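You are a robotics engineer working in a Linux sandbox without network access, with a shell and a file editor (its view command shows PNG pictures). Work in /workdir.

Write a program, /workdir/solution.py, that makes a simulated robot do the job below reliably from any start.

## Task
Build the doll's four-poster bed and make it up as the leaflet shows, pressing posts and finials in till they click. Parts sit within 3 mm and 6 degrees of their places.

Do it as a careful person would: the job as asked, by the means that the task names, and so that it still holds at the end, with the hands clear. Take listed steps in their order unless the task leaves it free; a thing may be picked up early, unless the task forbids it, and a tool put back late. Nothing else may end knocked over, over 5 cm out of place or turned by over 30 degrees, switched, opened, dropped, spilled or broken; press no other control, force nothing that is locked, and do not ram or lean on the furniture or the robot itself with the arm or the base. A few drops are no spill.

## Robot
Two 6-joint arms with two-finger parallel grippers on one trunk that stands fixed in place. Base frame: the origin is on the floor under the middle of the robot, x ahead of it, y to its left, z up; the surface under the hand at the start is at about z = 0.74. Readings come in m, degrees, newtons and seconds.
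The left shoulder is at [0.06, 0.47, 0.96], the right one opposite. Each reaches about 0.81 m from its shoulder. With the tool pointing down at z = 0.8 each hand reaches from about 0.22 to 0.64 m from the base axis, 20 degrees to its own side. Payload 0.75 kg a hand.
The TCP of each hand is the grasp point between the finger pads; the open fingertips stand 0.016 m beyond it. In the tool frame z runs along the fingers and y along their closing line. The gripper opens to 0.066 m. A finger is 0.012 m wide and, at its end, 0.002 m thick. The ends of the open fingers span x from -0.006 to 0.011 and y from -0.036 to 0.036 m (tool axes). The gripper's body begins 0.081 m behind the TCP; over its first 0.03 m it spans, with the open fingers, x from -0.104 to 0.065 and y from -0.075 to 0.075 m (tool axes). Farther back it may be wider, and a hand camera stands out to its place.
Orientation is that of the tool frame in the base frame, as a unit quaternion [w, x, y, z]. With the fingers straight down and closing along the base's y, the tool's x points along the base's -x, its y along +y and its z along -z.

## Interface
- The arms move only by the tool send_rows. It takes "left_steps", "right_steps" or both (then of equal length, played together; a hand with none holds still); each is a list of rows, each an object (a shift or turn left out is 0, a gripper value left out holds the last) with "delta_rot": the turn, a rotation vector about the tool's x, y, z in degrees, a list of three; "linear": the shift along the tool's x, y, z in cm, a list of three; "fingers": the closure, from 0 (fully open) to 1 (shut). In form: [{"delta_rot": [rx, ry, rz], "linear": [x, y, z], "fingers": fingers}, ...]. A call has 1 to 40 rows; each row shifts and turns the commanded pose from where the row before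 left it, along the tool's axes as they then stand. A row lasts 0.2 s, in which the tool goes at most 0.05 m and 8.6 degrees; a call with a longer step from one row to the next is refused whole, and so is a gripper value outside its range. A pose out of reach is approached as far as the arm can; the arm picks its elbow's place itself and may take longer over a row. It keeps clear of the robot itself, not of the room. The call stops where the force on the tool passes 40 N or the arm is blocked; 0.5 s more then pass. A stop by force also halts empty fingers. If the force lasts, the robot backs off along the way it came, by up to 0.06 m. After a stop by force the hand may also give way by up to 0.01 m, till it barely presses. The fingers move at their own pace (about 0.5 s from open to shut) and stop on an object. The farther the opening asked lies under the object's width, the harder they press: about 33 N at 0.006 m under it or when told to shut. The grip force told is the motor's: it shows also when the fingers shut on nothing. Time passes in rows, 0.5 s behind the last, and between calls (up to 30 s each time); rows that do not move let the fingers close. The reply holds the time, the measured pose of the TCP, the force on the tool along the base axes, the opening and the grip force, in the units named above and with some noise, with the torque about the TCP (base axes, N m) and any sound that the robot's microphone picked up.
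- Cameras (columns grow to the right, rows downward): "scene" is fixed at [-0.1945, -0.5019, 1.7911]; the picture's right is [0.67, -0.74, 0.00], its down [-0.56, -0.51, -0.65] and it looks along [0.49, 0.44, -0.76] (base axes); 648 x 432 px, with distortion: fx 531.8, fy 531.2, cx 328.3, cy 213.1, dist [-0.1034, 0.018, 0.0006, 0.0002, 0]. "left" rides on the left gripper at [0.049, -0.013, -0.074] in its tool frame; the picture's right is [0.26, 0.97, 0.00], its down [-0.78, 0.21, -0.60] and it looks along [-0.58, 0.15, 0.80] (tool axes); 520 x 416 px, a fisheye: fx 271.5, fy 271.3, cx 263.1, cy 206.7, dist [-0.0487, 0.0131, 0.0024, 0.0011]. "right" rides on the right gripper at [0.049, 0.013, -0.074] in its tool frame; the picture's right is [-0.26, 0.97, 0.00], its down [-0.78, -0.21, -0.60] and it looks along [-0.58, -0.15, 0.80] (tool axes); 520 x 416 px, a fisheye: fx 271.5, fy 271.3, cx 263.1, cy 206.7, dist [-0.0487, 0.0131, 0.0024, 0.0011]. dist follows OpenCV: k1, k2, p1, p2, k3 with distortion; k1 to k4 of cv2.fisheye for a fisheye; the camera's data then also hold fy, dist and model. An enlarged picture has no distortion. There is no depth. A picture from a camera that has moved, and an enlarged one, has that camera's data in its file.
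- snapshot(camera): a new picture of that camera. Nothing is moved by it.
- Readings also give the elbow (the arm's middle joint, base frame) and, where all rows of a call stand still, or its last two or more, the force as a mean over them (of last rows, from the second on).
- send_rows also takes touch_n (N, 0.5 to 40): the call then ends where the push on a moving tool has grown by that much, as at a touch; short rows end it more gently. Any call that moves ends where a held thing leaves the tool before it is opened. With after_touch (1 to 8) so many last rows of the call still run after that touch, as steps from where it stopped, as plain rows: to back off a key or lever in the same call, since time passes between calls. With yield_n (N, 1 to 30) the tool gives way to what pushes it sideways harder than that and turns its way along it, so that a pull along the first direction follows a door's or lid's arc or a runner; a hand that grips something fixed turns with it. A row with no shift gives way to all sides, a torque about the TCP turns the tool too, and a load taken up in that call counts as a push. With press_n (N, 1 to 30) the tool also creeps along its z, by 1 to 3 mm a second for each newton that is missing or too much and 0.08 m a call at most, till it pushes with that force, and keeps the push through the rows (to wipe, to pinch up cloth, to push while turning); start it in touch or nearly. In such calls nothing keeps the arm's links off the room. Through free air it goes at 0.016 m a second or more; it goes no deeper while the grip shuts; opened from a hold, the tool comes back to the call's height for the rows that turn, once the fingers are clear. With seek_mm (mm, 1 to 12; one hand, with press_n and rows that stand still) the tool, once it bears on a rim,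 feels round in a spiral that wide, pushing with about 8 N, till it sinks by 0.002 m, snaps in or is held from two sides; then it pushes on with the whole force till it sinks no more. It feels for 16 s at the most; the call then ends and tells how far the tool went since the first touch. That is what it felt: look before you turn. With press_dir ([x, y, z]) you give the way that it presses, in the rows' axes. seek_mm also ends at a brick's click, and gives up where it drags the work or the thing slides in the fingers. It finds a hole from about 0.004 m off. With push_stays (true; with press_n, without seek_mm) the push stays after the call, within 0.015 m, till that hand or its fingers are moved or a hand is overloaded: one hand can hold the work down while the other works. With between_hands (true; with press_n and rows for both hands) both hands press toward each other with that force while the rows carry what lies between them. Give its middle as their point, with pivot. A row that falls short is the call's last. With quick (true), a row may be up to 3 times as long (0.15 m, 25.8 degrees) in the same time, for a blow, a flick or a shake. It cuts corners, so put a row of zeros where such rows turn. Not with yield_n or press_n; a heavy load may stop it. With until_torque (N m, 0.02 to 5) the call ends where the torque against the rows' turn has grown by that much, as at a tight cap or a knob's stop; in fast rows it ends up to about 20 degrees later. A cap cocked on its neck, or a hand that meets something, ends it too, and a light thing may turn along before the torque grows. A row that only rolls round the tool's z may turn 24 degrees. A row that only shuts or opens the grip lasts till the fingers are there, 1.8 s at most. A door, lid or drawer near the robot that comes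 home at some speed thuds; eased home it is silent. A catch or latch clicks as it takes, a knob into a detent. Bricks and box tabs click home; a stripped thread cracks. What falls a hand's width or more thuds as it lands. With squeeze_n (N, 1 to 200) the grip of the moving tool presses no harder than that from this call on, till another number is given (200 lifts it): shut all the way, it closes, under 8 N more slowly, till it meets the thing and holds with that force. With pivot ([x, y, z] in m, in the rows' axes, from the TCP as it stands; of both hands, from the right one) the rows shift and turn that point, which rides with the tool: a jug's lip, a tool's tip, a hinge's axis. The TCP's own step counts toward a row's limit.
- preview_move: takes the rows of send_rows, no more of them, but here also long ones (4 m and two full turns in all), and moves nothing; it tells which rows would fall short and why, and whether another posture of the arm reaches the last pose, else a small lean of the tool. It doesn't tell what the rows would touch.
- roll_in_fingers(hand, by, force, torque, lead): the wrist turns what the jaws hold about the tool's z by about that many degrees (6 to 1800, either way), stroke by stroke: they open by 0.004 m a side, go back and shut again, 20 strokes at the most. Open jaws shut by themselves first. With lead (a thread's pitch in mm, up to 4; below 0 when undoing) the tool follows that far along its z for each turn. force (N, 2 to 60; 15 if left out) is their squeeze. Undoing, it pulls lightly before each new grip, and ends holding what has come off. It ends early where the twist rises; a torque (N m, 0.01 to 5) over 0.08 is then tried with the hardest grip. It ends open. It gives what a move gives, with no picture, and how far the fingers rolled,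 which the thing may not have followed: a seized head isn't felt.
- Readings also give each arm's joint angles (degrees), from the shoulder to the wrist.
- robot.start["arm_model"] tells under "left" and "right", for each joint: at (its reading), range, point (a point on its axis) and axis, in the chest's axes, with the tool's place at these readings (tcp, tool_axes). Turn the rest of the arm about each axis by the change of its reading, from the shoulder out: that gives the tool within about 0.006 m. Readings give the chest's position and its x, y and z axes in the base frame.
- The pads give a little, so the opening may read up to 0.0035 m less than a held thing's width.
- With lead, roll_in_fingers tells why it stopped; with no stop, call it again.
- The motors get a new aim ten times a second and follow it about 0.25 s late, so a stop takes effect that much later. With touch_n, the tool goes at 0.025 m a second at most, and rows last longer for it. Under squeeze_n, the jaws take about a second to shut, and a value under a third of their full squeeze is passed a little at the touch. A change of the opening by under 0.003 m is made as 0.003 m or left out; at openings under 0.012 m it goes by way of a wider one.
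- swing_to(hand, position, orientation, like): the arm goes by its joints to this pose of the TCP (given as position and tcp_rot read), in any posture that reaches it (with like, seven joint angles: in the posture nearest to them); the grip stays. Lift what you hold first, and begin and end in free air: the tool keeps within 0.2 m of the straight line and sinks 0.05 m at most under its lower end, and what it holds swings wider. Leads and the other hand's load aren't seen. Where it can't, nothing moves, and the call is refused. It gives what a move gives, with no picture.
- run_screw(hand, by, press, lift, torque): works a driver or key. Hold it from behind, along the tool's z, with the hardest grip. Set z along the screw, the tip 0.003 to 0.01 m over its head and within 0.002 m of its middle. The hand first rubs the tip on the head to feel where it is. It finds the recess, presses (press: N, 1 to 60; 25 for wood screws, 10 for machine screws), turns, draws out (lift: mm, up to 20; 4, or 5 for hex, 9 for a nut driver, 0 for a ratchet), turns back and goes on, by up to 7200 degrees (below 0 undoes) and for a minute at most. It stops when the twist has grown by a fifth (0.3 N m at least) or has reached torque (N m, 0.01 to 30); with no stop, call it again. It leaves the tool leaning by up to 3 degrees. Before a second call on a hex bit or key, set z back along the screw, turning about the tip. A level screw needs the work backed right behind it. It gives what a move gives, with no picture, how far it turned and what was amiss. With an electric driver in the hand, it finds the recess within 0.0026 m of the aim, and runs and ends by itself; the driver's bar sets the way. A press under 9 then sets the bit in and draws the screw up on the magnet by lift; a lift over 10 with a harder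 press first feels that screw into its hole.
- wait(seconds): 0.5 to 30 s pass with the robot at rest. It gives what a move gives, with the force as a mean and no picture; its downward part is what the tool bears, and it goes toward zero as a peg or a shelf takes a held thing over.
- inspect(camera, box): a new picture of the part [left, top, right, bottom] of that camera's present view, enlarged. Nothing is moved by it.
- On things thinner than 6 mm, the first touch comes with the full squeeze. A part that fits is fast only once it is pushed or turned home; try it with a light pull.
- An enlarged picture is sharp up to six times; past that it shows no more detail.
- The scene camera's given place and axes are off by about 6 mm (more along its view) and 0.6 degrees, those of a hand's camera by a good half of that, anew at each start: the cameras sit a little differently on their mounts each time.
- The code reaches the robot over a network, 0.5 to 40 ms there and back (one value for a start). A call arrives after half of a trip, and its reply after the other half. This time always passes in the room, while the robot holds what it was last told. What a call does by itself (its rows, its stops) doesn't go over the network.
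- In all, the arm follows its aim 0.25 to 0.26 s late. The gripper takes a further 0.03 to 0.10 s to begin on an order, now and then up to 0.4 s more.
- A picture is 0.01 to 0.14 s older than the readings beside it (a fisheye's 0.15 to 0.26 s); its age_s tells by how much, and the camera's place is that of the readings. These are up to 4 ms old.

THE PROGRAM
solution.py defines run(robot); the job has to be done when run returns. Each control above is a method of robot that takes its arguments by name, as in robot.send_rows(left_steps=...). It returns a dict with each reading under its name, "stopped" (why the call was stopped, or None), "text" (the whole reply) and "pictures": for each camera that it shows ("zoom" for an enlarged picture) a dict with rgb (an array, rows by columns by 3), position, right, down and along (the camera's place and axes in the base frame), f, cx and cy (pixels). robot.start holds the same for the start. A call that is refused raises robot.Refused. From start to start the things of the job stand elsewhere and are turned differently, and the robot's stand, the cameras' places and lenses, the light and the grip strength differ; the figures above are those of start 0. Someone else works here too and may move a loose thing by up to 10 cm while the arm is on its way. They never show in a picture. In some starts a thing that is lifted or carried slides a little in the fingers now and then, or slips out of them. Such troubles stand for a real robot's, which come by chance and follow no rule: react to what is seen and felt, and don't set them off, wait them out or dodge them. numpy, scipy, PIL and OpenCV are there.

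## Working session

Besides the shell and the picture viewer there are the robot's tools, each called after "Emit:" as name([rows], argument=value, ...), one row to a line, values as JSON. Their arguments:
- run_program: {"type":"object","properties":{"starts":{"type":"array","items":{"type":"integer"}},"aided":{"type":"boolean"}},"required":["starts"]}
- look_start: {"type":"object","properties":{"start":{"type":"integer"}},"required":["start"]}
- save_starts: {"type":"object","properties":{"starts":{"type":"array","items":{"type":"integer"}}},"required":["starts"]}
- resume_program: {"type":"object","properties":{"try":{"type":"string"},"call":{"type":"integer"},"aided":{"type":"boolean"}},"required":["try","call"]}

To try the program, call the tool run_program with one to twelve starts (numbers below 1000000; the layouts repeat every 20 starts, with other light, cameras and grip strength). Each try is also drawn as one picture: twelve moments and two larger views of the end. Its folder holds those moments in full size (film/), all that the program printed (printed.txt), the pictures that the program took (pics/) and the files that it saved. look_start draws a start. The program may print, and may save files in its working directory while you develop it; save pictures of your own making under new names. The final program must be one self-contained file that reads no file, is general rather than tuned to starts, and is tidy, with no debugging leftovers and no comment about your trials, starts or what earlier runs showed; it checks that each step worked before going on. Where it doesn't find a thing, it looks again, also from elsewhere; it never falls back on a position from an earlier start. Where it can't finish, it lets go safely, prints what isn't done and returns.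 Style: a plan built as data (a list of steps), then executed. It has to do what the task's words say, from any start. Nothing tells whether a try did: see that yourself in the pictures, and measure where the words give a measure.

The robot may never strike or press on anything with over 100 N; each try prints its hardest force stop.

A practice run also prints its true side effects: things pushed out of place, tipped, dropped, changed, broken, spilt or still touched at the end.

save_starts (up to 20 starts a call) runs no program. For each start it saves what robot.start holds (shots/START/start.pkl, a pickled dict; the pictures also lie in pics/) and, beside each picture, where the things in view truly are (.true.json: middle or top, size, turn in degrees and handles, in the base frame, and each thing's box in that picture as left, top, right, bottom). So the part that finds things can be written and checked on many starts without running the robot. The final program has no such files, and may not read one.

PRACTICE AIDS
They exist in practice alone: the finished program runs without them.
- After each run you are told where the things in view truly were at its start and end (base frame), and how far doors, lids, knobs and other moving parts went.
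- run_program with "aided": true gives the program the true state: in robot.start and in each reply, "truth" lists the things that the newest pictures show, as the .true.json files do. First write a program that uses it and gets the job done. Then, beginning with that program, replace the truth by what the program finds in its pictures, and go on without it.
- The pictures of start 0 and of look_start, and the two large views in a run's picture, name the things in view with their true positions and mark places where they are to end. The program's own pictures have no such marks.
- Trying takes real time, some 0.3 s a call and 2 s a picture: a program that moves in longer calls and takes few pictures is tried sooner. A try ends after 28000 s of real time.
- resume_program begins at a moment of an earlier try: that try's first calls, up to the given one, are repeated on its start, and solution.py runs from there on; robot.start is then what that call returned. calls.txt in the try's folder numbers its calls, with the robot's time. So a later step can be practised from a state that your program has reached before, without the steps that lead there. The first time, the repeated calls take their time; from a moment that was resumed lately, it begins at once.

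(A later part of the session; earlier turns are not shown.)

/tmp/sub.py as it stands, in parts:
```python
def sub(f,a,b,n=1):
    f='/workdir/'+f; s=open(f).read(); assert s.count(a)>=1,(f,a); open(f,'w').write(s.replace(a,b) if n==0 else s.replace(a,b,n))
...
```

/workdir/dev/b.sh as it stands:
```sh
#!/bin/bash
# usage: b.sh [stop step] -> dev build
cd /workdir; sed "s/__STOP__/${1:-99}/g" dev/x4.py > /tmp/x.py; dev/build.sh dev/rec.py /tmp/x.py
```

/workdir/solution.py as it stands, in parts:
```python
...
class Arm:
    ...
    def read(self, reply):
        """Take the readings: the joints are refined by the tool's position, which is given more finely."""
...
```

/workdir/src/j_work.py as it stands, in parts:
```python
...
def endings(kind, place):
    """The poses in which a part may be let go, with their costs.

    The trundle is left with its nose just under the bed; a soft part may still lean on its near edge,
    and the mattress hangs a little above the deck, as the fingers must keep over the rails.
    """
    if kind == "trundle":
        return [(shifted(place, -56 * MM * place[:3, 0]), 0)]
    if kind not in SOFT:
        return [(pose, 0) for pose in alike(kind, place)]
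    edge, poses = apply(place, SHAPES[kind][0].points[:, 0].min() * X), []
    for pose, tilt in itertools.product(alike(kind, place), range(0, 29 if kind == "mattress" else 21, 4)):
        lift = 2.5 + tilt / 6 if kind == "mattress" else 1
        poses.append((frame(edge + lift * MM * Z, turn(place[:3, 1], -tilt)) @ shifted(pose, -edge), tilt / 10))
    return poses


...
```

```bash
cd /workdir; cat src/k_job*; cat dev/rec.py; cat dev/stat.py
```

```text
# ---------------------------------------------------------------- the job
# For parts that go into an opening: its depth, points round it, the part's size there, and the miss allowed; all in mm.
Fit = collections.namedtuple("Fit", "depth marks size within")
SLOT = Fit(11.2, list(itertools.product([0], (-30, 30), (11, 30))), 27, 0.45)
FITS = {
    "headboard": SLOT,
    "footboard": SLOT,
    "post": Fit(10.6, list(itertools.product((-9, 9), (-9, 9), (10, 35))), 15, 0.7),
    "canopy": Fit(7.7, list(itertools.product((-36, 36), (-68, 68), (-5, 25))), 70, 0.9),
    "finial": Fit(7.8, list(itertools.product((-9, 9), (-9, 9), (7, 35))), 15, 0.7),
}
EDGE = np.array([-4.8, 0, 7]) * MM
PRESSES = (8, 13, 18, 24, 30, 35, 40)


class Job(Hands):
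    def on_bed(self, place, above=0.0):
        return shifted(self.bed.pose @ place, above * Z)

    def approach(self, arm, place, above, marks):
        """Carry the held part to a little over its place, and have the other camera look on."""
        self.hover(arm, self.on_bed(place, above + 12 * MM), self.on_bed(place))
        self.watch(arm, marks, arm)
        self.look_in_hand([arm, arm.other], np.r_[marks, marks + 12 * MM * Z])

    def align(self, arm, place, above, marks, size, within):
        """Hold the part's origin so far above its place, as both cameras see it; a turn counts as the shift at this size."""
        part, weights = arm.held, np.array([1, 1, 0.4, size, size, size])
        for _ in range(4):
            arm.settle(self.on_bed(place, above) @ inv(part.local), part.local[:3, 3], size, 0.7 * within)
            before = inv(self.bed.pose) @ part.pose
            part.doubt = part.doubt + part.unsure(0.3, 0.5)
            seen = self.look([arm, arm.other], marks, part)
            after = inv(self.bed.pose) @ part.pose
            note("align", seen, fmt(gap(self.on_bed(place, above), part.pose)), "changed", fmt(gap(before, after)), part, self.bed)
            if seen < GLIMPSED:
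                raise Trouble(f"the {part.kind} does not show over its place")
            if norm(weights * gap(before, after)) < within:
                return

    def insert(self, arm, place):
        """Lower the held part into its opening, aiming anew where it lands on the rim; a round one slides down once let go."""
        part = arm.held
        depth, marks, size, within = (np.multiply(value, MM) for value in FITS[part.kind])
        marks = apply(self.on_bed(place), marks)
        self.approach(arm, place, depth, marks)
        self.bring(arm, self.on_bed(place, depth + 3 * MM))
        for attempt in range(8):
            if attempt % 2 == 0:
                if attempt:
                    self.look([arm, arm.other], marks, part)
                    self.watch(arm, marks, arm.other)
                self.align(arm, place, depth + 2 * MM, marks, size, within)
            miss = arm.settle(self.on_bed(place, depth + 1.5 * MM) @ inv(part.local), part.local[:3, 3], size, within)
            note("settled", miss, fmt(gap(self.on_bed(place, depth), part.pose)))
            self.bring(arm, self.on_bed(place, depth - 5.5 * MM), 2 * MM)
            self.shove(0.5)
            part.doubt = part.doubt + part.unsure(1, 2)
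            if self.height(part, place) < depth - 3 * MM:
                seen = self.look([arm, arm.other], marks, part)
                note("entered?", seen, fmt(gap(self.on_bed(place, depth), part.pose)), part, self.bed)
                if self.height(part, place) < depth - 2.5 * MM:
                    self.bring(arm, shifted(part.pose, -(self.height(part, place) + 1.5 * MM) * Z), 3 * MM)
                    arm.relax()
                    self.let_go(arm)
                    if part.kind in ROUND:
                        part.local, part.doubt = self.on_bed(place, MM), part.unsure((1, 1, 2), 2)
                    return
            self.bring(arm, self.on_bed(place, depth + 2.5 * MM))
        raise Trouble(f"the {part.kind} does not go in")

    def height(self, part, place):
        return part.pose[2, 3] - self.on_bed(place)[2, 3]

    def lay_on(self, arm, place):
        """Lay a soft part down; the mattress is aimed from above the rails that it goes between."""
        part, marks = arm.held, Part(arm.held.kind, self.on_bed(place)).marks
        rails = 6 * MM if part.kind == "mattress" else 0
        self.approach(arm, place, rails + 3 * MM, marks)
        self.align(arm, place, rails + 3 * MM, marks, 0.03, 1.0 * MM)
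        miss = arm.settle(self.on_bed(place, rails + 0.5 * MM) @ inv(part.local), part.local[:3, 3], 0.03, 0.7 * MM)
        note("settled", miss, fmt(gap(self.on_bed(place), part.pose)))
        if rails:
            self.bring(arm, self.on_bed(place, -MM))
        self.let_go(arm)

    def set_before(self, arm, place):
        """Put the trundle on the plate, and its nose under the bed."""
        part, before = arm.held, shifted(place, -18 * MM * X)
        self.hover(arm, self.on_bed(before, 12 * MM), self.on_bed(place))
        self.look_in_hand([arm], np.r_[part.marks, apply(self.on_bed(shifted(place, 0.05 * X)), part.corners)])
        self.bring(arm, self.on_bed(before, 3 * MM))
        arm.settle(self.on_bed(before, 2.5 * MM) @ inv(part.local), part.local[:3, 3], 0.05, 1.2 * MM, 3)
        self.bring(arm, self.on_bed(place, 0.5 * MM))
        self.let_go(arm)

    def push_under(self, part, place):
        """Push the trundle home with the fingertips, one on each side of its knob."""
        hands = [pose for pose, _, _ in pinches([(0, 0, 9.3)], Y, 10, range(-60, 1, 10), floor=6)]
        front = part.solids[0].points
        poses = [shifted(pose, front[:, 0].min() * X) for pose in fingertip_stances(hands, 0.035, front[:, 2].max())]
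        grips = stances(poses, 0.035, np.zeros(len(poses)))
        way = cheapest([[Stations(self, arm, part, [pose], 0, grips) for pose in (part.pose, self.on_bed(place))]
                        for arm in self.arms], grips)
        if way is None:
            raise Trouble("no hand can push the trundle")
        arm, stance = way.arm, inv(way.start) @ way.take
        arm.grip(way.width)
        self.travel(arm, arm.offsets.joints(part.pose @ shifted(stance, 4 * MM * (Z - X))), [arm.offsets.joints(way.leave)])
        self.make_sure(arm, part)
        arm.move(part.pose @ shifted(stance, -2 * MM * X))
        for short in np.array([25, 5, 0]) * MM:
            if (inv(self.on_bed(place)) @ part.pose)[0, 3] < -short - 0.7 * MM:
                stop = self.on_bed(shifted(place, -short * X))
                arm.move(stop @ stance, 5 * MM, free=False)
                part.local, part.doubt = stop, part.unsure((2, 2, 0.1), (0.1, 0.1, 2))
                self.shove(1)
                self.make_sure(arm, part)
                note("pushed", short, fmt(gap(stop @ stance, arm.pose)), fmt(gap(stop, part.pose)), part, self.bed)
                stance = shifted(stance, np.clip((inv(part.pose) @ arm.pose - stance)[0, 3], -2 * MM, 2 * MM) * X)
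        arm.move(shifted(arm.pose, -15 * MM * X) @ frame(-20 * MM * Z), free=False)
        self.check(part, place)

    def press_home(self, part, place):
        """Bear on the top of a part that stands in its hole, with the lower edge of the shut fingers, till it clicks."""
        if not any(arm.clicked for arm in self.arms):
            top, tilts = part.corners[:, 2].max() * Z, np.array([70, 64, 76, 58, 82])
            poses = [frame(top, turn(Y, 180 - tilt) @ turn(Z, 180)) @ frame(-EDGE) for tilt in tilts]
            way = station(self, self.arms, part, endings(part.kind, self.on_bed(place)), stances(poses, 0, abs(tilts - 70) / 20))
            if way is None:
                raise Trouble(f"no hand can press on the {part.kind}")
            arm = way.arm
            note("press plan", arm.hand, float(way.cost), round(angle(way.take[:3, 2], -Z)))
            arm.grip(0, FIRMLY)
            self.travel(arm, arm.offsets.joints(shifted(way.take, 15 * MM * Z)), [arm.offsets.joints(way.take)])
            with contextlib.suppress(Trouble):
                self.watch(arm, np.r_[part.marks, [apply(arm.pose, EDGE)]], arm)
            around = apply(part.pose, top) + 0.04 * np.r_[np.eye(3), -np.eye(3)]
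            seen = self.look([arm, arm.other], np.r_[part.marks, around], part, ROUGHLY[2:])
            note("there", seen, part, self.bed)
            stance = shifted(way.take, apply(part.pose, top) - apply(way.take, EDGE))
            arm.move(shifted(stance, 3 * MM * Z), 3 * MM)
            miss = arm.settle(shifted(stance, 2.5 * MM * Z), EDGE, 0.01, 1.3 * MM, 3)
            note("over top", miss)
            for newtons in PRESSES:
                if not arm.clicked and apply(arm.pose, EDGE)[2] > apply(stance, EDGE)[2] - 8 * MM:
                    arm.press(stance, EDGE, -newtons * Z)
                    note("pressed", newtons, fmt(gap(stance @ frame(EDGE), arm.pose @ frame(EDGE))), force(arm), arm.opening, part)
            arm.relax()
            arm.move(shifted(stance, 15 * MM * Z), free=False)
            self.shove(1.5)
            if not arm.clicked:
                part.begun = False
                raise Trouble(f"the {part.kind} did not click")
        part.local = place

    def make_sure(self, arm, part):
        """See that a part which was let go is still there."""
        seen = self.look([arm], part.marks, part, ROUGHLY[2:])
        note("there", seen, part, self.bed)
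        if seen < GLIMPSED:
            part.begun = False
            raise Trouble(f"the {part.kind} is not where it was left")

    def check(self, part, place):
        """Make sure that a part which was let go sits in its place."""
        self.shove(1)
        goal = self.nearest(part, place)
        part.local = self.on_bed(goal)
        part.doubt = part.unsure((2, 2, 0.3), (0.3, 0.3, 3)) if part.kind == "trundle" else part.unsure(2, 3)
        seen = self.look(self.arms, part.marks, part, ROUGHLY[2:])
        note("check", seen, fmt(gap(self.on_bed(goal), part.pose)), part, self.bed)
        if seen < GLIMPSED or not self.sits(part, place):
            part.begun = False
            raise Trouble(f"the {part.kind} does not sit right")
        level = [1, 1, 0, 0, 0, 1] if part.kind in ("trundle", *SOFT) else 0
        part.local = nudged(goal, gap(goal, inv(self.bed.pose) @ part.pose) * level)

    def install(self, step, part):
        """Bring a part to its place, unless it is there already, and see that it sits."""
        taken = not part.begun and self.fetch(part, step.place)
        if taken:
            step.put(self, *taken)
        part.begun = True
        step.finish(self, part, step.place)
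        part.parent, part.placed, part.merit = self.bed, True, 1

    def do(self, step):
        """Carry out a step of the plan with the part that is known best; tells whether it is done."""
        part = max((part for part in self.parts if part.kind == step.kind and not part.placed), key=lambda part: part.merit)
        return self.persist(self.install, step, part)

    def wind_up(self):
        """Put down what is still held, and take the hands away."""
        for arm in self.arms:
            with contextlib.suppress(Trouble):
                if arm.held:
                    self.put_aside(arm)
        self.withdraw()
        for arm in 2 * self.arms:
            with contextlib.suppress(Trouble):
                self.park(arm)


Step = collections.namedtuple("Step", "kind place put finish")
PLAN = [
    Step("trundle", at(63.4, 0, FLOOR_Z), Job.set_before, Job.push_under),
    Step("headboard", at(BED_X, 68, 38, 90), Job.insert, Job.check),
    Step("footboard", at(BED_X, -68, 38, 90), Job.insert, Job.check),
    Step("mattress", at(BED_X, 0, DECK_Z), Job.lay_on, Job.check),
    Step("pillow", at(BED_X, 44.3, 57), Job.lay_on, Job.check),
    Step("quilt", at(BED_X, -16.3, 57), Job.lay_on, Job.check),
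    *(Step("post", at(x, y, 39.4), Job.insert, Job.press_home) for x, y in SOCKETS),
    Step("canopy", at(BED_X, 0, 149.2), Job.insert, Job.check),
    *(Step("finial", at(x, y, 158.4), Job.insert, Job.press_home) for x, y in SOCKETS),
]


def run(robot):
    job = Job(robot)
    undone = list(itertools.dropwhile(job.do, PLAN)) if job.survey() else PLAN
    job.wind_up()
    print(f"Not done: {', '.join(step.kind for step in undone)}." if undone else "The bed is built and made up.")
# dev only: records every call and reply
import pickle,time
np.set_printoptions(precision=2,suppress=True,linewidth=200)
LOGF=open('log.txt','w') if __import__('os').getcwd()!='/workdir' else None
class Recorder:
    def __init__(s,robot):
        s.robot=robot; s.start=robot.start; s.Refused=robot.Refused; s.f=open('calls.pkl','wb'); s.n=0; s.truth=robot.start.get('truth'); s.time=0; s.last=robot.start
        pickle.dump(('start',{},robot.start),s.f)
    def __getattr__(s,name):
        def call(**k):
            try: r=getattr(s.robot,name)(**k)
            except s.Refused as e: pickle.dump((name,k,str(e)),s.f); s.f.flush(); print('REFUSED',name,e); raise
            s.n+=1; pickle.dump((name,k,r),s.f); s.f.flush()
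            if r.get('truth'): s.truth=r['truth']
            if 'time' in r: s.time=r['time']; s.last=r
            extra=[l for l in r['text'].split('\n') if not l.startswith(('time','left_','right_','chest','left joints','right joints'))]
            if extra and name not in('snapshot','inspect'): print(f'  [{s.n} {s.time}]',' | '.join(extra)[:200],file=LOGF)
            return r
        return call
def fmt(g): return f'{(g[:3]*1e3).round(1)} {np.degrees(g[3:]).round(2)}'
KINDNAME={'bed frame':'bed','linen trundle':'trundle','striped mattress':'mattress','patchwork quilt':'quilt','bed pillow':'pillow','canopy frame':'canopy','brass finial':'finial','bed post':'post','headboard':'headboard','footboard':'footboard'}
DEV={}
def vs_truth(part):
    tr=DEV['robot'].truth or []
    b=[t for t in tr if 'grey' in t['name']]
    if b: DEV['O']=np.array([*b[0]['centre'][:2],.749])
    L=[t for t in tr if KINDNAME.get(t['name'])==part.kind]; R=part.pose[:3,:3]
    s=f"{part.kind}@{(part.centre*1e3).round(1)} yaw{np.degrees(np.arctan2(R[1,0],R[0,0])):.1f} tilt{angle(R[:,2],Z):.1f}"
    if L and 'O' in DEV:
        t=min(L,key=lambda t:norm(np.array(t['centre'])-DEV['O']-part.centre))
        s+=f" (true {((np.array(t['centre'])-DEV['O'])*1e3).round().astype(int)} {t['yaw']+90:.0f} {t['tilt']})"
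    return s
def note(*a):
    print(f"[{DEV['robot'].n+DEV.get('n0',0)} {DEV['robot'].time:.0f}]",*(vs_truth(x) if isinstance(x,Part) else (f'{x*1e3:.1f}mm' if abs(x)<.07 else f'{x:.2f}') if isinstance(x,float) else x for x in a),flush=True,file=LOGF)
def dump(R,tag,**extra):
    n=DEV['robot'].n+DEV.get('n0',0)
    D=dict(n=n,extra=extra,tag=tag,key=[DEV['robot'].last[h+'_position'] for h in HANDS],t=DEV['robot'].time,O=DEV.get('O'),arms=[dict(o=dict(a.offsets.__dict__),l=dict(a.lead.__dict__),cam=a.camera.local,tone=a.mat_tone,aim=a.aim,held=R.parts.index(a.held) if a.held else None,hold=(a.hold,a.hold_opening,a.clicked)) for a in R.arms],
      bed=(R.bed.local,R.bed.doubt),parts=[{k:v for k,v in p.__dict__.items() if k not in('parent','solids','corners','middle')} for p in R.parts],start=DEV['start'])
    pickle.dump(D,open(f'state_{tag}.pkl','wb')); print('DUMP',tag,'call',n,flush=True,file=LOGF)
def begin(robot,cls,state=None):
    robot=DEV['robot']=Recorder(robot); DEV['start']=robot.start
    import glob
    if robot.start['time']==0: DEV['R']=cls(robot); return DEV['R']
    key=[robot.start[h+'_position'] for h in HANDS]
    if not state:
        L=[(norm(np.ravel(pickle.load(open(f,'rb')).get('key',9))-np.ravel(key))+abs(pickle.load(open(f,'rb')).get('t',-9)-robot.start['time']),f) for f in sorted(glob.glob('/workdir/runs/*/state_*.pkl'))[-200:]]
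        state=min(L)[1]; print('resuming',state,round(min(L)[0],3))
    D=pickle.load(open(state,'rb')); now=robot.start; DEV['start']=robot.start=D['start']; DEV['n0']=D['n']; DEV['tag']=D.get('tag'); DEV['extra']=D.get('extra')
    if D['O'] is not None: DEV['O']=D['O']
    R=cls(robot); R.parts=[Part(d['kind']) for d in D['parts']]
    for p,d in zip(R.parts,D['parts']): p.__dict__.update(d); p.parent=R.bed if p.placed else None
    if 'bed' in D: R.bed.local,R.bed.doubt=D['bed']
    DEV['R']=R
    for a,d in zip(R.arms,D['arms']):
        a.offsets.__dict__.update(d['o']); a.lead.__dict__.update(d['l']); a.camera.local=d['cam']; a.mat_tone=d['tone']; a.aim=d['aim']; a.hold,a.hold_opening,a.clicked=d.get('hold',(None,0,False))
        if d['held'] is not None: a.held=R.parts[d['held']]; a.held.parent=a.tool
    R.arms[0].call(robot.wait,seconds=.5)
    return R
def sketch(views,bodies,fitted):
    if 'robot' not in DEV or not DEV.get('draw',True): return
    ims=[]
    for v in views:
        im=v.rgb.astype(np.uint8).copy(); P,u,n,m,o=outline(v,bodies,fitted,7)
        if len(P):
            off,s=find_edges(v,u,n,m,4)
            for j,x in enumerate(u): cv2.circle(im,tuple((x*16).astype(int)),14,(0,255,0) if abs(off[j])<1.6 and s[j]>.12 else (255,0,255),-1,cv2.LINE_AA,4)
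        ims.append(cv2.resize(im,(520,520)))
    cv2.imwrite(f"fit_{DEV['robot'].n+DEV.get('n0',0):04d}.jpg",np.hstack(ims)[...,::-1])
_fit,_best_fit=fit,best_fit
def fit(views,bodies,fitted,unknowns,reaches):
    r=_fit(views,bodies,fitted,unknowns,reaches)
    if sum(not getattr(u,"placed",False) for u in unknowns)>2: sketch(views,bodies,fitted)
    return r
def best_fit(views,bodies,part,starts,reaches):
    r=_best_fit(views,bodies,part,starts,reaches)
    if reaches!=(1.5,1,.6,.35): sketch(views,[b for b in bodies if b is not part]+[part],[part])
    if __import__('sys')._getframe(1).f_code.co_name=='examine': snap('examine',views,part)
    return r
_vi=View.__init__
def _init(s,p,c): _vi(s,p,c); s.call=DEV['robot'].n if 'robot' in DEV else 0
View.__init__=_init
def snap(tag,views,part):
    R=DEV['R']
    with open('harvest.pkl','ab') as f: pickle.dump(dict(tag=tag,n=DEV['robot'].n,views=[dict(call=v.call,cam=v.camera.pose,mat=v.mat,hand=[a.hand for a in R.arms if a.camera is v.camera]) for v in views],part=R.parts.index(part) if part in R.parts else None,
        parts=[(p.kind,p.pose,p.placed,p.carried) for p in R.parts],bed=R.bed.pose,arms=[(a.hand,a.pose,a.opening) for a in R.arms],truth=DEV['robot'].truth,O=DEV.get('O')),f)
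_locate=Room.locate
def _loc(s,views,parts=(),reaches=CLOSELY):
    r=_locate(s,views,parts,reaches); snap(__import__('sys')._getframe(2).f_code.co_name,views,parts[0] if parts else None); return r
Room.locate=_loc
def force(a): return np.round(DEV['robot'].last[a.hand+'_ft_force'],1)
import sys,glob,re
for run in sorted(glob.glob(f'/workdir/runs/{sys.argv[1]}_start*'),key=lambda s:int(s.split('start')[1])):
    out=[];n=0;pr=[];c0=0;tr=0
    for l in open(run+'/log.txt'):
        if ' settled ' in l: n+=1
        if ' pressed ' in l: pr.append(l.split()[3])
        if 'TROUBLE' in l and 'was left' not in l: tr+=1
        if l.startswith('DUMP'):
            t=l.split()[1]; c=int(l.split()[3])
            out.append(f"{t[3:6] if t!='survey' else 'S'}:{c-c0}"+(f"/{n}" if n>1 else '')+(f"p{pr[-1]}" if pr else '')+('!'*tr)); n=0;pr=[];c0=c;tr=0
    print(run.split('start')[1].ljust(3),' '.join(out))
```

```bash
cd /workdir; cat /tmp/sub.py; cat > /tmp/e.py <<'EOF'
exec(open('/tmp/sub.py').read())
sub('src/j_work.py','range(0, 29 if kind == "mattress" else 21, 4)','range(0, 29, 4)',1)
EOF
python3 /tmp/e.py; grep -n "range(0, 29" src/j_work.py; dev/b.sh; python3 -c "import ast;ast.parse(open('solution.py').read())"; rm -rf /tmp/src_033; cp -r src /tmp/src_033; df -h /workdir | tail -1; du -sh runs
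```

```text
def sub(f,a,b,n=1):
    f='/workdir/'+f; s=open(f).read(); assert s.count(a)>=1,(f,a); open(f,'w').write(s.replace(a,b) if n==0 else s.replace(a,b,n))
def cut(f,a,b,new):
    f='/workdir/'+f; s=open(f).read(); i=s.index(a); j=s.index(b,i) if b else len(s); open(f,'w').write(s[:i]+new+s[j:])
45:    for pose, tilt in itertools.product(alike(kind, place), range(0, 29, 4)):
2342 solution.py
/dev/vda        252G   14G   68G  17% /
12G	runs
```

Emit:
run_program(starts=[86,93,98,85,99,90], aided=true)

```text
start 86: the program ran to its end; ended at 1609 s after 936 calls; force stops 0; side effects: none; picture: runs/033_start86/film.png
truly, at the start (base frame, m): linen trundle middle [0.376, 0.11, 0.758], turned -94.0 degrees; headboard middle [0.39, 0.205, 0.777], turned -90.0 degrees; footboard middle [0.39, -0.165, 0.766], turned -90.0 degrees; striped mattress middle [0.47, 0.225, 0.758], turned -90.0 degrees; patchwork quilt middle [0.623, 0.2, 0.753], turned 77.0 degrees; bed pillow middle [0.506, 0.389, 0.755], turned 66.0 degrees; canopy frame middle [0.508, -0.222, 0.757], turned -70.0 degrees; bed post middle [0.595, -0.145, 0.808], turned -90.0 degrees; bed post middle [0.595, -0.203, 0.808], turned -90.0 degrees; bed post middle [0.595, -0.261, 0.808], turned -90.0 degrees; bed post middle [0.595, -0.319, 0.808], turned -90.0 degrees; brass finial middle [0.622, 0.35, 0.755], turned 12.0 degrees; brass finial middle [0.601, 0.398, 0.755], turned 120.0 degrees; brass finial middle [0.391, 0.002, 0.755], turned 140.0 degrees; grey project board middle [0.5, 0.02, 0.751], turned -90.0 degrees; bed frame middle [0.554, 0.02, 0.774], turned -90.0 degrees
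truly, at the end (base frame, m): linen trundle middle [0.563, 0.019, 0.776], turned -90.0 degrees; headboard middle [0.575, 0.088, 0.815], turned -180.0 degrees; footboard middle [0.574, -0.049, 0.804], turned -180.0 degrees; striped mattress middle [0.574, 0.02, 0.797], turned -89.0 degrees; patchwork quilt middle [0.574, 0.004, 0.81], turned 90.0 degrees; bed pillow middle [0.575, 0.063, 0.812], turned 90.0 degrees; canopy frame middle [0.574, 0.02, 0.906], turned -90.0 degrees; bed post middle [0.611, -0.048, 0.847], turned -18.0 degrees; bed post middle [0.611, 0.088, 0.847], turned -114.0 degrees; bed post middle [0.539, -0.048, 0.847], turned 47.0 degrees; bed post middle [0.539, 0.088, 0.847], turned -103.0 degrees; brass finial middle [0.538, -0.048, 0.92], turned 176.0 degrees; brass finial middle [0.61, 0.088, 0.92], turned 97.0 degrees; brass finial middle [0.61, -0.048, 0.92], turned -164.0 degrees; brass finial middle [0.538, 0.088, 0.92], turned 162.0 degrees
ALL DONE

start 93: the program ran to its end; ended at 1759 s after 1029 calls; force stops 0; side effects: none; picture: runs/033_start93/film.png
truly, at the start (base frame, m): linen trundle middle [0.461, -0.057, 0.758], turned -80.0 degrees; headboard middle [0.44, 0.105, 0.777], turned -90.0 degrees; footboard middle [0.44, -0.265, 0.766], turned -90.0 degrees; striped mattress middle [0.52, 0.125, 0.758], turned -90.0 degrees; patchwork quilt middle [0.642, 0.293, 0.753], turned -116.0 degrees; bed pillow middle [0.517, 0.247, 0.755], turned 80.0 degrees; canopy frame middle [0.54, -0.31, 0.757], turned -90.0 degrees; bed post middle [0.645, -0.245, 0.808], turned -90.0 degrees; bed post middle [0.645, -0.303, 0.808], turned -90.0 degrees; bed post middle [0.645, -0.361, 0.808], turned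 -90.0 degrees; bed post middle [0.645, -0.419, 0.808], turned -90.0 degrees; brass finial middle [0.578, 0.269, 0.755], turned 38.0 degrees; brass finial middle [0.587, 0.182, 0.755], turned -89.0 degrees; brass finial middle [0.46, -0.135, 0.755], turned -7.0 degrees; brass finial middle [0.476, -0.403, 0.755], turned 38.0 degrees; grey project board middle [0.55, -0.08, 0.751], turned -90.0 degrees
truly, at the end (base frame, m): linen trundle middle [0.614, -0.08, 0.776], turned -90.0 degrees; headboard middle [0.625, -0.01, 0.815], turned -180.0 degrees; footboard middle [0.625, -0.148, 0.804], turned 0.0 degrees; striped mattress middle [0.626, -0.079, 0.797], turned -90.0 degrees; patchwork quilt middle [0.624, -0.096, 0.81], turned 91.0 degrees; bed pillow middle [0.625, -0.035, 0.812], turned 91.0 degrees; canopy frame middle [0.625, -0.08, 0.906], turned -90.0 degrees; bed post middle [0.661, -0.148, 0.847], turned -71.0 degrees; bed post middle [0.661, -0.012, 0.847], turned -27.0 degrees; bed post middle [0.589, -0.148, 0.847], turned -58.0 degrees; bed post middle [0.589, -0.012, 0.847], turned -89.0 degrees; brass finial middle [0.661, -0.012, 0.92], turned 109.0 degrees; brass finial middle [0.588, -0.147, 0.92], turned -108.0 degrees; brass finial middle [0.66, -0.148, 0.92], turned -85.0 degrees; brass finial middle [0.589, -0.011, 0.92], turned 170.0 degrees
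Trouble: the post has slid in the fingers.
ALL DONE

start 98: the program ran to its end; ended at 1861 s after 1045 calls; force stops 0; side effects: none; picture: runs/033_start98/film.png
truly, at the start (base frame, m): linen trundle middle [0.414, -0.104, 0.758], turned -116.0 degrees; headboard middle [0.44, 0.155, 0.777], turned -90.0 degrees; footboard middle [0.44, -0.215, 0.766], turned -90.0 degrees; striped mattress middle [0.567, 0.15, 0.758], turned 25.0 degrees; patchwork quilt middle [0.489, 0.352, 0.753], turned -117.0 degrees; bed pillow middle [0.461, 0.222, 0.755], turned -79.0 degrees; canopy frame middle [0.553, -0.234, 0.757], turned -104.0 degrees; bed post middle [0.645, -0.195, 0.808], turned -90.0 degrees; bed post middle [0.645, -0.253, 0.808], turned -90.0 degrees; bed post middle [0.645, -0.311, 0.808], turned -90.0 degrees; bed post middle [0.645, -0.369, 0.808], turned -90.0 degrees; brass finial middle [0.398, 0.1, 0.755], turned 52.0 degrees; brass finial middle [0.463, 0.126, 0.755], turned 11.0 degrees; brass finial middle [0.38, -0.424, 0.746], turned 176.0 degrees; brass finial middle [0.428, -0.401, 0.755], turned 92.0 degrees; grey project board middle [0.55, -0.03, 0.751], turned -90.0 degrees
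truly, at the end (base frame, m): linen trundle middle [0.615, -0.03, 0.776], turned -90.0 degrees; headboard middle [0.626, 0.039, 0.815], turned 0.0 degrees; footboard middle [0.626, -0.097, 0.804], turned 180.0 degrees; striped mattress middle [0.626, -0.03, 0.797], turned -90.0 degrees; patchwork quilt middle [0.624, -0.045, 0.81], turned -90.0 degrees; bed pillow middle [0.625, 0.015, 0.812], turned 90.0 degrees; canopy frame middle [0.626, -0.028, 0.906], turned -90.0 degrees; bed post middle [0.662, -0.097, 0.847], turned -48.0 degrees; bed post middle [0.662, 0.039, 0.847], turned -118.0 degrees; bed post middle [0.59, -0.097, 0.847], turned 12.0 degrees; bed post middle [0.59, 0.039, 0.847], turned -13.0 degrees; brass finial middle [0.662, 0.04, 0.92], turned 108.0 degrees; brass finial middle [0.463, 0.127, 0.755], turned 11.0 degrees; brass finial middle [0.765, -0.314, 0.746], turned 39.0 degrees; brass finial middle [0.662, -0.096, 0.92], turned -107.0 degrees
Trouble: the finial has slid in the fingers.
Trouble: the finial has slid in the fingers.
Trouble: the finial has slipped out of the fingers.
Trouble: no grip brings the finial to its place.
Trouble: no grip brings the finial to its place.
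Trouble: no grip brings the finial to its place.
Trouble: no grip brings the finial to its place.
Trouble: no grip brings the finial to its place.
Trouble: no grip brings the finial to its place.
Trouble: no grip brings the finial to its place.
FAILED 14 finial

start 85: the program ran to its end; ended at 2635 s after 1100 calls; force stops 0; side effects: none; picture: runs/033_start85/film.png
truly, at the start (base frame, m): linen trundle middle [0.378, 0.057, 0.758], turned -21.0 degrees; headboard middle [0.39, 0.155, 0.777], turned -90.0 degrees; footboard middle [0.39, -0.215, 0.766], turned -90.0 degrees; striped mattress middle [0.631, 0.305, 0.758], turned -35.0 degrees; patchwork quilt middle [0.51, 0.219, 0.753], turned 68.0 degrees; bed pillow middle [0.383, 0.342, 0.755], turned 175.0 degrees; canopy frame middle [0.517, -0.351, 0.757], turned 83.0 degrees; bed post middle [0.595, -0.195, 0.808], turned -90.0 degrees; bed post middle [0.595, -0.253, 0.808], turned -90.0 degrees; bed post middle [0.595, -0.311, 0.808], turned -90.0 degrees; bed post middle [0.595, -0.369, 0.808], turned -90.0 degrees; brass finial middle [0.349, 0.169, 0.755], turned 42.0 degrees; brass finial middle [0.497, 0.336, 0.755], turned -59.0 degrees; brass finial middle [0.458, -0.217, 0.755], turned -96.0 degrees; brass finial middle [0.434, -0.387, 0.755], turned -16.0 degrees; grey project board middle [0.5, -0.03, 0.751], turned -90.0 degrees
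truly, at the end (base frame, m): linen trundle middle [0.561, -0.03, 0.776], turned -90.0 degrees; headboard middle [0.572, 0.038, 0.815], turned 0.0 degrees; footboard middle [0.574, -0.098, 0.804], turned 0.0 degrees; striped mattress middle [0.574, -0.029, 0.797], turned -90.0 degrees; patchwork quilt middle [0.574, -0.046, 0.81], turned 91.0 degrees; bed pillow middle [0.572, 0.016, 0.812], turned -89.0 degrees; canopy frame middle [0.517, -0.351, 0.757], turned 83.0 degrees; bed post middle [0.609, -0.098, 0.847], turned -68.0 degrees; bed post middle [0.589, -0.007, 0.82], turned 0.0 degrees; bed post middle [0.595, -0.311, 0.808], turned -90.0 degrees; bed post middle [0.595, -0.369, 0.808], turned -90.0 degrees; brass finial middle [0.35, 0.168, 0.755], turned -47.0 degrees; brass finial middle [0.498, 0.337, 0.755], turned 30.0 degrees; brass finial middle [0.461, -0.217, 0.755], turned -7.0 degrees; brass finial middle [0.435, -0.384, 0.755], turned 73.0 degrees
Trouble: the mattress is nowhere to be seen.
Trouble: the mattress is nowhere to be seen.
Trouble: the mattress is nowhere to be seen.
Trouble: the mattress is nowhere to be seen.
Trouble: the mattress is nowhere to be seen.
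Trouble: the mattress is nowhere to be seen.
Trouble: the right hand does not get where it should.
Trouble: no grip brings the post to its place.
Trouble: no grip brings the post to its place.
Trouble: no grip brings the post to its place.
Trouble: no grip brings the post to its place.
Trouble: no grip brings the post to its place.
Trouble: no grip brings the post to its place.
Trouble: no grip brings the post to its place.
Trouble: no grip brings the post to its place.
Trouble: no grip brings the post to its place.
FAILED 8 post

start 99: the program ran to its end; ended at 1685 s after 950 calls; force stops 0; side effects: none; picture: runs/033_start99/film.png
truly, at the start (base frame, m): linen trundle middle [0.356, 0.047, 0.758], turned -74.0 degrees; headboard middle [0.39, 0.155, 0.777], turned -90.0 degrees; footboard middle [0.39, -0.215, 0.766], turned -90.0 degrees; striped mattress middle [0.444, 0.213, 0.758], turned 87.0 degrees; patchwork quilt middle [0.591, 0.123, 0.753], turned 6.0 degrees; bed pillow middle [0.452, 0.348, 0.755], turned 28.0 degrees; canopy frame middle [0.46, -0.388, 0.756], turned -72.0 degrees; bed post middle [0.595, -0.195, 0.808], turned -90.0 degrees; bed post middle [0.595, -0.253, 0.808], turned -90.0 degrees; bed post middle [0.595, -0.311, 0.808], turned -90.0 degrees; bed post middle [0.595, -0.369, 0.808], turned -90.0 degrees; brass finial middle [0.634, 0.309, 0.755], turned -127.0 degrees; brass finial middle [0.411, -0.071, 0.755], turned 35.0 degrees; brass finial middle [0.426, -0.107, 0.755], turned -8.0 degrees; brass finial middle [0.358, -0.284, 0.755], turned 53.0 degrees; grey project board middle [0.5, -0.03, 0.751], turned -90.0 degrees
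truly, at the end (base frame, m): linen trundle middle [0.563, -0.029, 0.776], turned -90.0 degrees; headboard middle [0.574, 0.038, 0.815], turned 1.0 degrees; footboard middle [0.575, -0.097, 0.804], turned 1.0 degrees; striped mattress middle [0.575, -0.029, 0.797], turned 91.0 degrees; patchwork quilt middle [0.575, -0.046, 0.81], turned -90.0 degrees; bed pillow middle [0.574, 0.015, 0.812], turned -89.0 degrees; canopy frame middle [0.575, -0.03, 0.906], turned -90.0 degrees; bed post middle [0.611, -0.097, 0.847], turned -57.0 degrees; bed post middle [0.61, 0.039, 0.847], turned -2.0 degrees; bed post middle [0.539, -0.098, 0.847], turned -52.0 degrees; bed post middle [0.538, 0.038, 0.847], turned -163.0 degrees; brass finial middle [0.611, -0.097, 0.92], turned -45.0 degrees; brass finial middle [0.538, 0.038, 0.92], turned 160.0 degrees; brass finial middle [0.61, 0.039, 0.92], turned -133.0 degrees; brass finial middle [0.539, -0.098, 0.92], turned -152.0 degrees
ALL DONE

start 90: the program ran to its end; ended at 1807 s after 977 calls; force stops 0; side effects: none; picture: runs/033_start90/film.png
truly, at the start (base frame, m): linen trundle middle [0.406, -0.102, 0.758], turned 180.0 degrees; headboard middle [0.39, 0.155, 0.777], turned -90.0 degrees; footboard middle [0.39, -0.215, 0.766], turned -90.0 degrees; striped mattress middle [0.395, 0.014, 0.758], turned 30.0 degrees; patchwork quilt middle [0.457, 0.26, 0.753], turned 92.0 degrees; bed pillow middle [0.333, 0.18, 0.753], turned 112.0 degrees; canopy frame middle [0.463, -0.352, 0.757], turned -85.0 degrees; bed post middle [0.595, -0.195, 0.808], turned -90.0 degrees; bed post middle [0.595, -0.253, 0.808], turned -90.0 degrees; bed post middle [0.595, -0.311, 0.808], turned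 -90.0 degrees; bed post middle [0.595, -0.369, 0.808], turned -90.0 degrees; brass finial middle [0.352, 0.223, 0.755], turned 31.0 degrees; brass finial middle [0.394, 0.094, 0.755], turned -45.0 degrees; brass finial middle [0.597, -0.156, 0.755], turned -158.0 degrees; brass finial middle [0.328, -0.433, 0.746], turned 85.0 degrees; grey project board middle [0.5, -0.03, 0.751], turned -90.0 degrees
truly, at the end (base frame, m): linen trundle middle [0.564, -0.03, 0.776], turned -90.0 degrees; headboard middle [0.575, 0.038, 0.815], turned 0.0 degrees; footboard middle [0.576, -0.098, 0.804], turned 0.0 degrees; striped mattress middle [0.575, -0.031, 0.797], turned 90.0 degrees; patchwork quilt middle [0.574, -0.047, 0.81], turned -90.0 degrees; bed pillow middle [0.575, 0.014, 0.812], turned -90.0 degrees; canopy frame middle [0.575, -0.03, 0.906], turned -90.0 degrees; bed post middle [0.611, -0.098, 0.847], turned -14.0 degrees; bed post middle [0.611, 0.038, 0.847], turned 98.0 degrees; bed post middle [0.539, -0.098, 0.847], turned 45.0 degrees; bed post middle [0.539, 0.038, 0.847], turned -137.0 degrees; brass finial middle [0.612, 0.038, 0.92], turned 93.0 degrees; brass finial middle [0.54, 0.038, 0.92], turned 139.0 degrees; brass finial middle [0.539, -0.098, 0.92], turned -124.0 degrees; brass finial middle [0.611, -0.098, 0.92], turned -103.0 degrees
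Trouble: the quilt is not where it was.
Trouble: the post has slipped out of the fingers.
ALL DONE
```

```bash
cd /workdir; python3 dev/stat.py 033; echo; awk '/DUMP 13_/,0' runs/033_start98/log.txt | cut -c1-230 | head -60
```

```text
85  S:36 tru:47 hea:137/7 foo:46 mat:488!!!!!! pil:71 qui:75 pos:61p18
86  S:36 tru:45 hea:51 foo:50 mat:43 pil:42 qui:62 pos:66p24 pos:84p24 pos:66p24 pos:67p13 can:46 fin:62p13 fin:56/2p18 fin:58p8 fin:100p18
90  S:36 tru:48 hea:50 foo:52 mat:42 pil:66 qui:90! pos:68p18 pos:104p18! pos:73/3p24 pos:55p13 can:48 fin:63/2p13 fin:51p8 fin:79p8 fin:50p13
93  S:36 tru:44 hea:89/2 foo:50 mat:70 pil:71 qui:91 pos:57p18 pos:73/2p24! pos:53p18 pos:88/2p24 can:49 fin:54p8 fin:71p13 fin:79p13 fin:52p13
98  S:36 tru:43 hea:53 foo:70/2 mat:47 pil:66 qui:66 pos:56p18 pos:98/2p18 pos:123/3p13 pos:87/3p24 can:52 fin:53p8 fin:69/2p13
99  S:36 tru:45 hea:135/5 foo:52 mat:39 pil:61 qui:65 pos:52p18 pos:59p13 pos:54p18 pos:61p24 can:45 fin:77p13 fin:53p8 fin:55p8 fin:59p18

DUMP 13_finial call 919
[919 1523] real 4864 cpu 339
[925 1533] examined 0.41 finial@[-170.5 -395.4   -3.1] yaw15.9 tilt86.7 (true [-170 -394   -3] 266 90)
[925 1533] plan right 2.62 True 12 90
[929 1555] seen 0.51 finial@[-170.1 -394.9   -3. ] yaw73.3 tilt87.2 (true [-170 -394   -3] 266 90)
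[932 1557] seen 0.51 finial@[-170.1 -394.9   -2.9] yaw74.6 tilt87.4 (true [-170 -394   -3] 266 90)
[937 1563] gripped 1.4mm 11.7mm 11.8mm
[940 1565] in hand 0.31 finial@[-169.9 -391.5   20. ] yaw12.4 tilt57.9 (true [-169 -391   23] 129 94) bed@[54.  1. 25.] yaw-0.3 tilt0.0 (true [55  1 25] 0 0)
[940 1565] TROUBLE the finial has slid in the fingers
[948 1594] in hand 0.40 finial@[ 36.3 -69.9 186.2] yaw-17.3 tilt23.2 (true [ 37 -68 186] 231 37) bed@[54.3  1.7 25. ] yaw-0.3 tilt0.0 (true [55  1 25] 0 0)
[948 1594] TROUBLE the finial has slid in the fingers
[954 1607] in hand 0.37 finial@[ 39.7 -67.4 189.7] yaw-1.6 tilt1.2 (true [ 39 -65 189] 252 19) bed@[54.2  1.6 25. ] yaw-0.2 tilt0.0 (true [55  1 25] 0 0)
[955 1610] brought [0.3 0.9 3.1] [ 0.13 -0.34 -0.24] [ 1.4  1.9 -1.7]
  [957 1611.8] heard: thud | stopped in row 2 (right hand): the held thing left the tool; the commanded pose is now the measured one
[957 1612] TROUBLE the finial has slipped out of the fingers
[965 1633] examined 0.17 finial@[ 40.8 -59.  171.8] yaw-0.2 tilt1.5 (true [112 -66 171] -17 0)
[977 1674] examined 58.3mm finial@[ 197.5 -270.2   25.3] yaw-1.9 tilt79.9 (true [ 215 -284   -3] 129 90)
[987 1702] examined 0.13 finial@[-192.8 -234.    -3. ] yaw-98.3 tilt90.0 (true [112 -67 171] -17 0)
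[999 1738] examined 0.13 finial@[-196.1  -29.2   -4.6] yaw-10.5 tilt87.7 (true [-87 156   6] 101 90)
[1008 1765] examined 0.52 finial@[ 213.1 -285.    -3. ] yaw-59.3 tilt90.1 (true [ 215 -285   -3] 129 90)
[1008 1765] TROUBLE no grip brings the finial to its place
[1014 1788] examined 0.52 finial@[ 213.9 -284.5   -2.9] yaw-52.2 tilt90.1 (true [ 215 -285   -3] 129 90)
[1014 1788] TROUBLE no grip brings the finial to its place
[1020 1808] examined 0.83 finial@[ 214.2 -284.5   -3. ] yaw-140.6 tilt90.0 (true [ 215 -285   -3] 129 90)
[1020 1808] TROUBLE no grip brings the finial to its place
[1026 1818] examined 0.62 finial@[ 215.5 -284.6   -3.1] yaw-97.8 tilt90.0 (true [ 215 -285   -3] 129 90)
[1026 1818] TROUBLE no grip brings the finial to its place
[1032 1830] examined 0.76 finial@[ 214.7 -284.2   -2.5] yaw-59.9 tilt90.1 (true [ 215 -285   -3] 129 90)
[1032 1830] TROUBLE no grip brings the finial to its place
[1038 1841] examined 0.61 finial@[ 216.3 -284.    -3. ] yaw-53.9 tilt90.1 (true [ 215 -285   -3] 129 90)
[1038 1841] TROUBLE no grip brings the finial to its place
[1044 1852] examined 0.79 finial@[ 213.9 -285.3   -0.7] yaw-83.5 tilt90.7 (true [ 215 -285   -3] 129 90)
[1044 1852] TROUBLE no grip brings the finial to its place
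```

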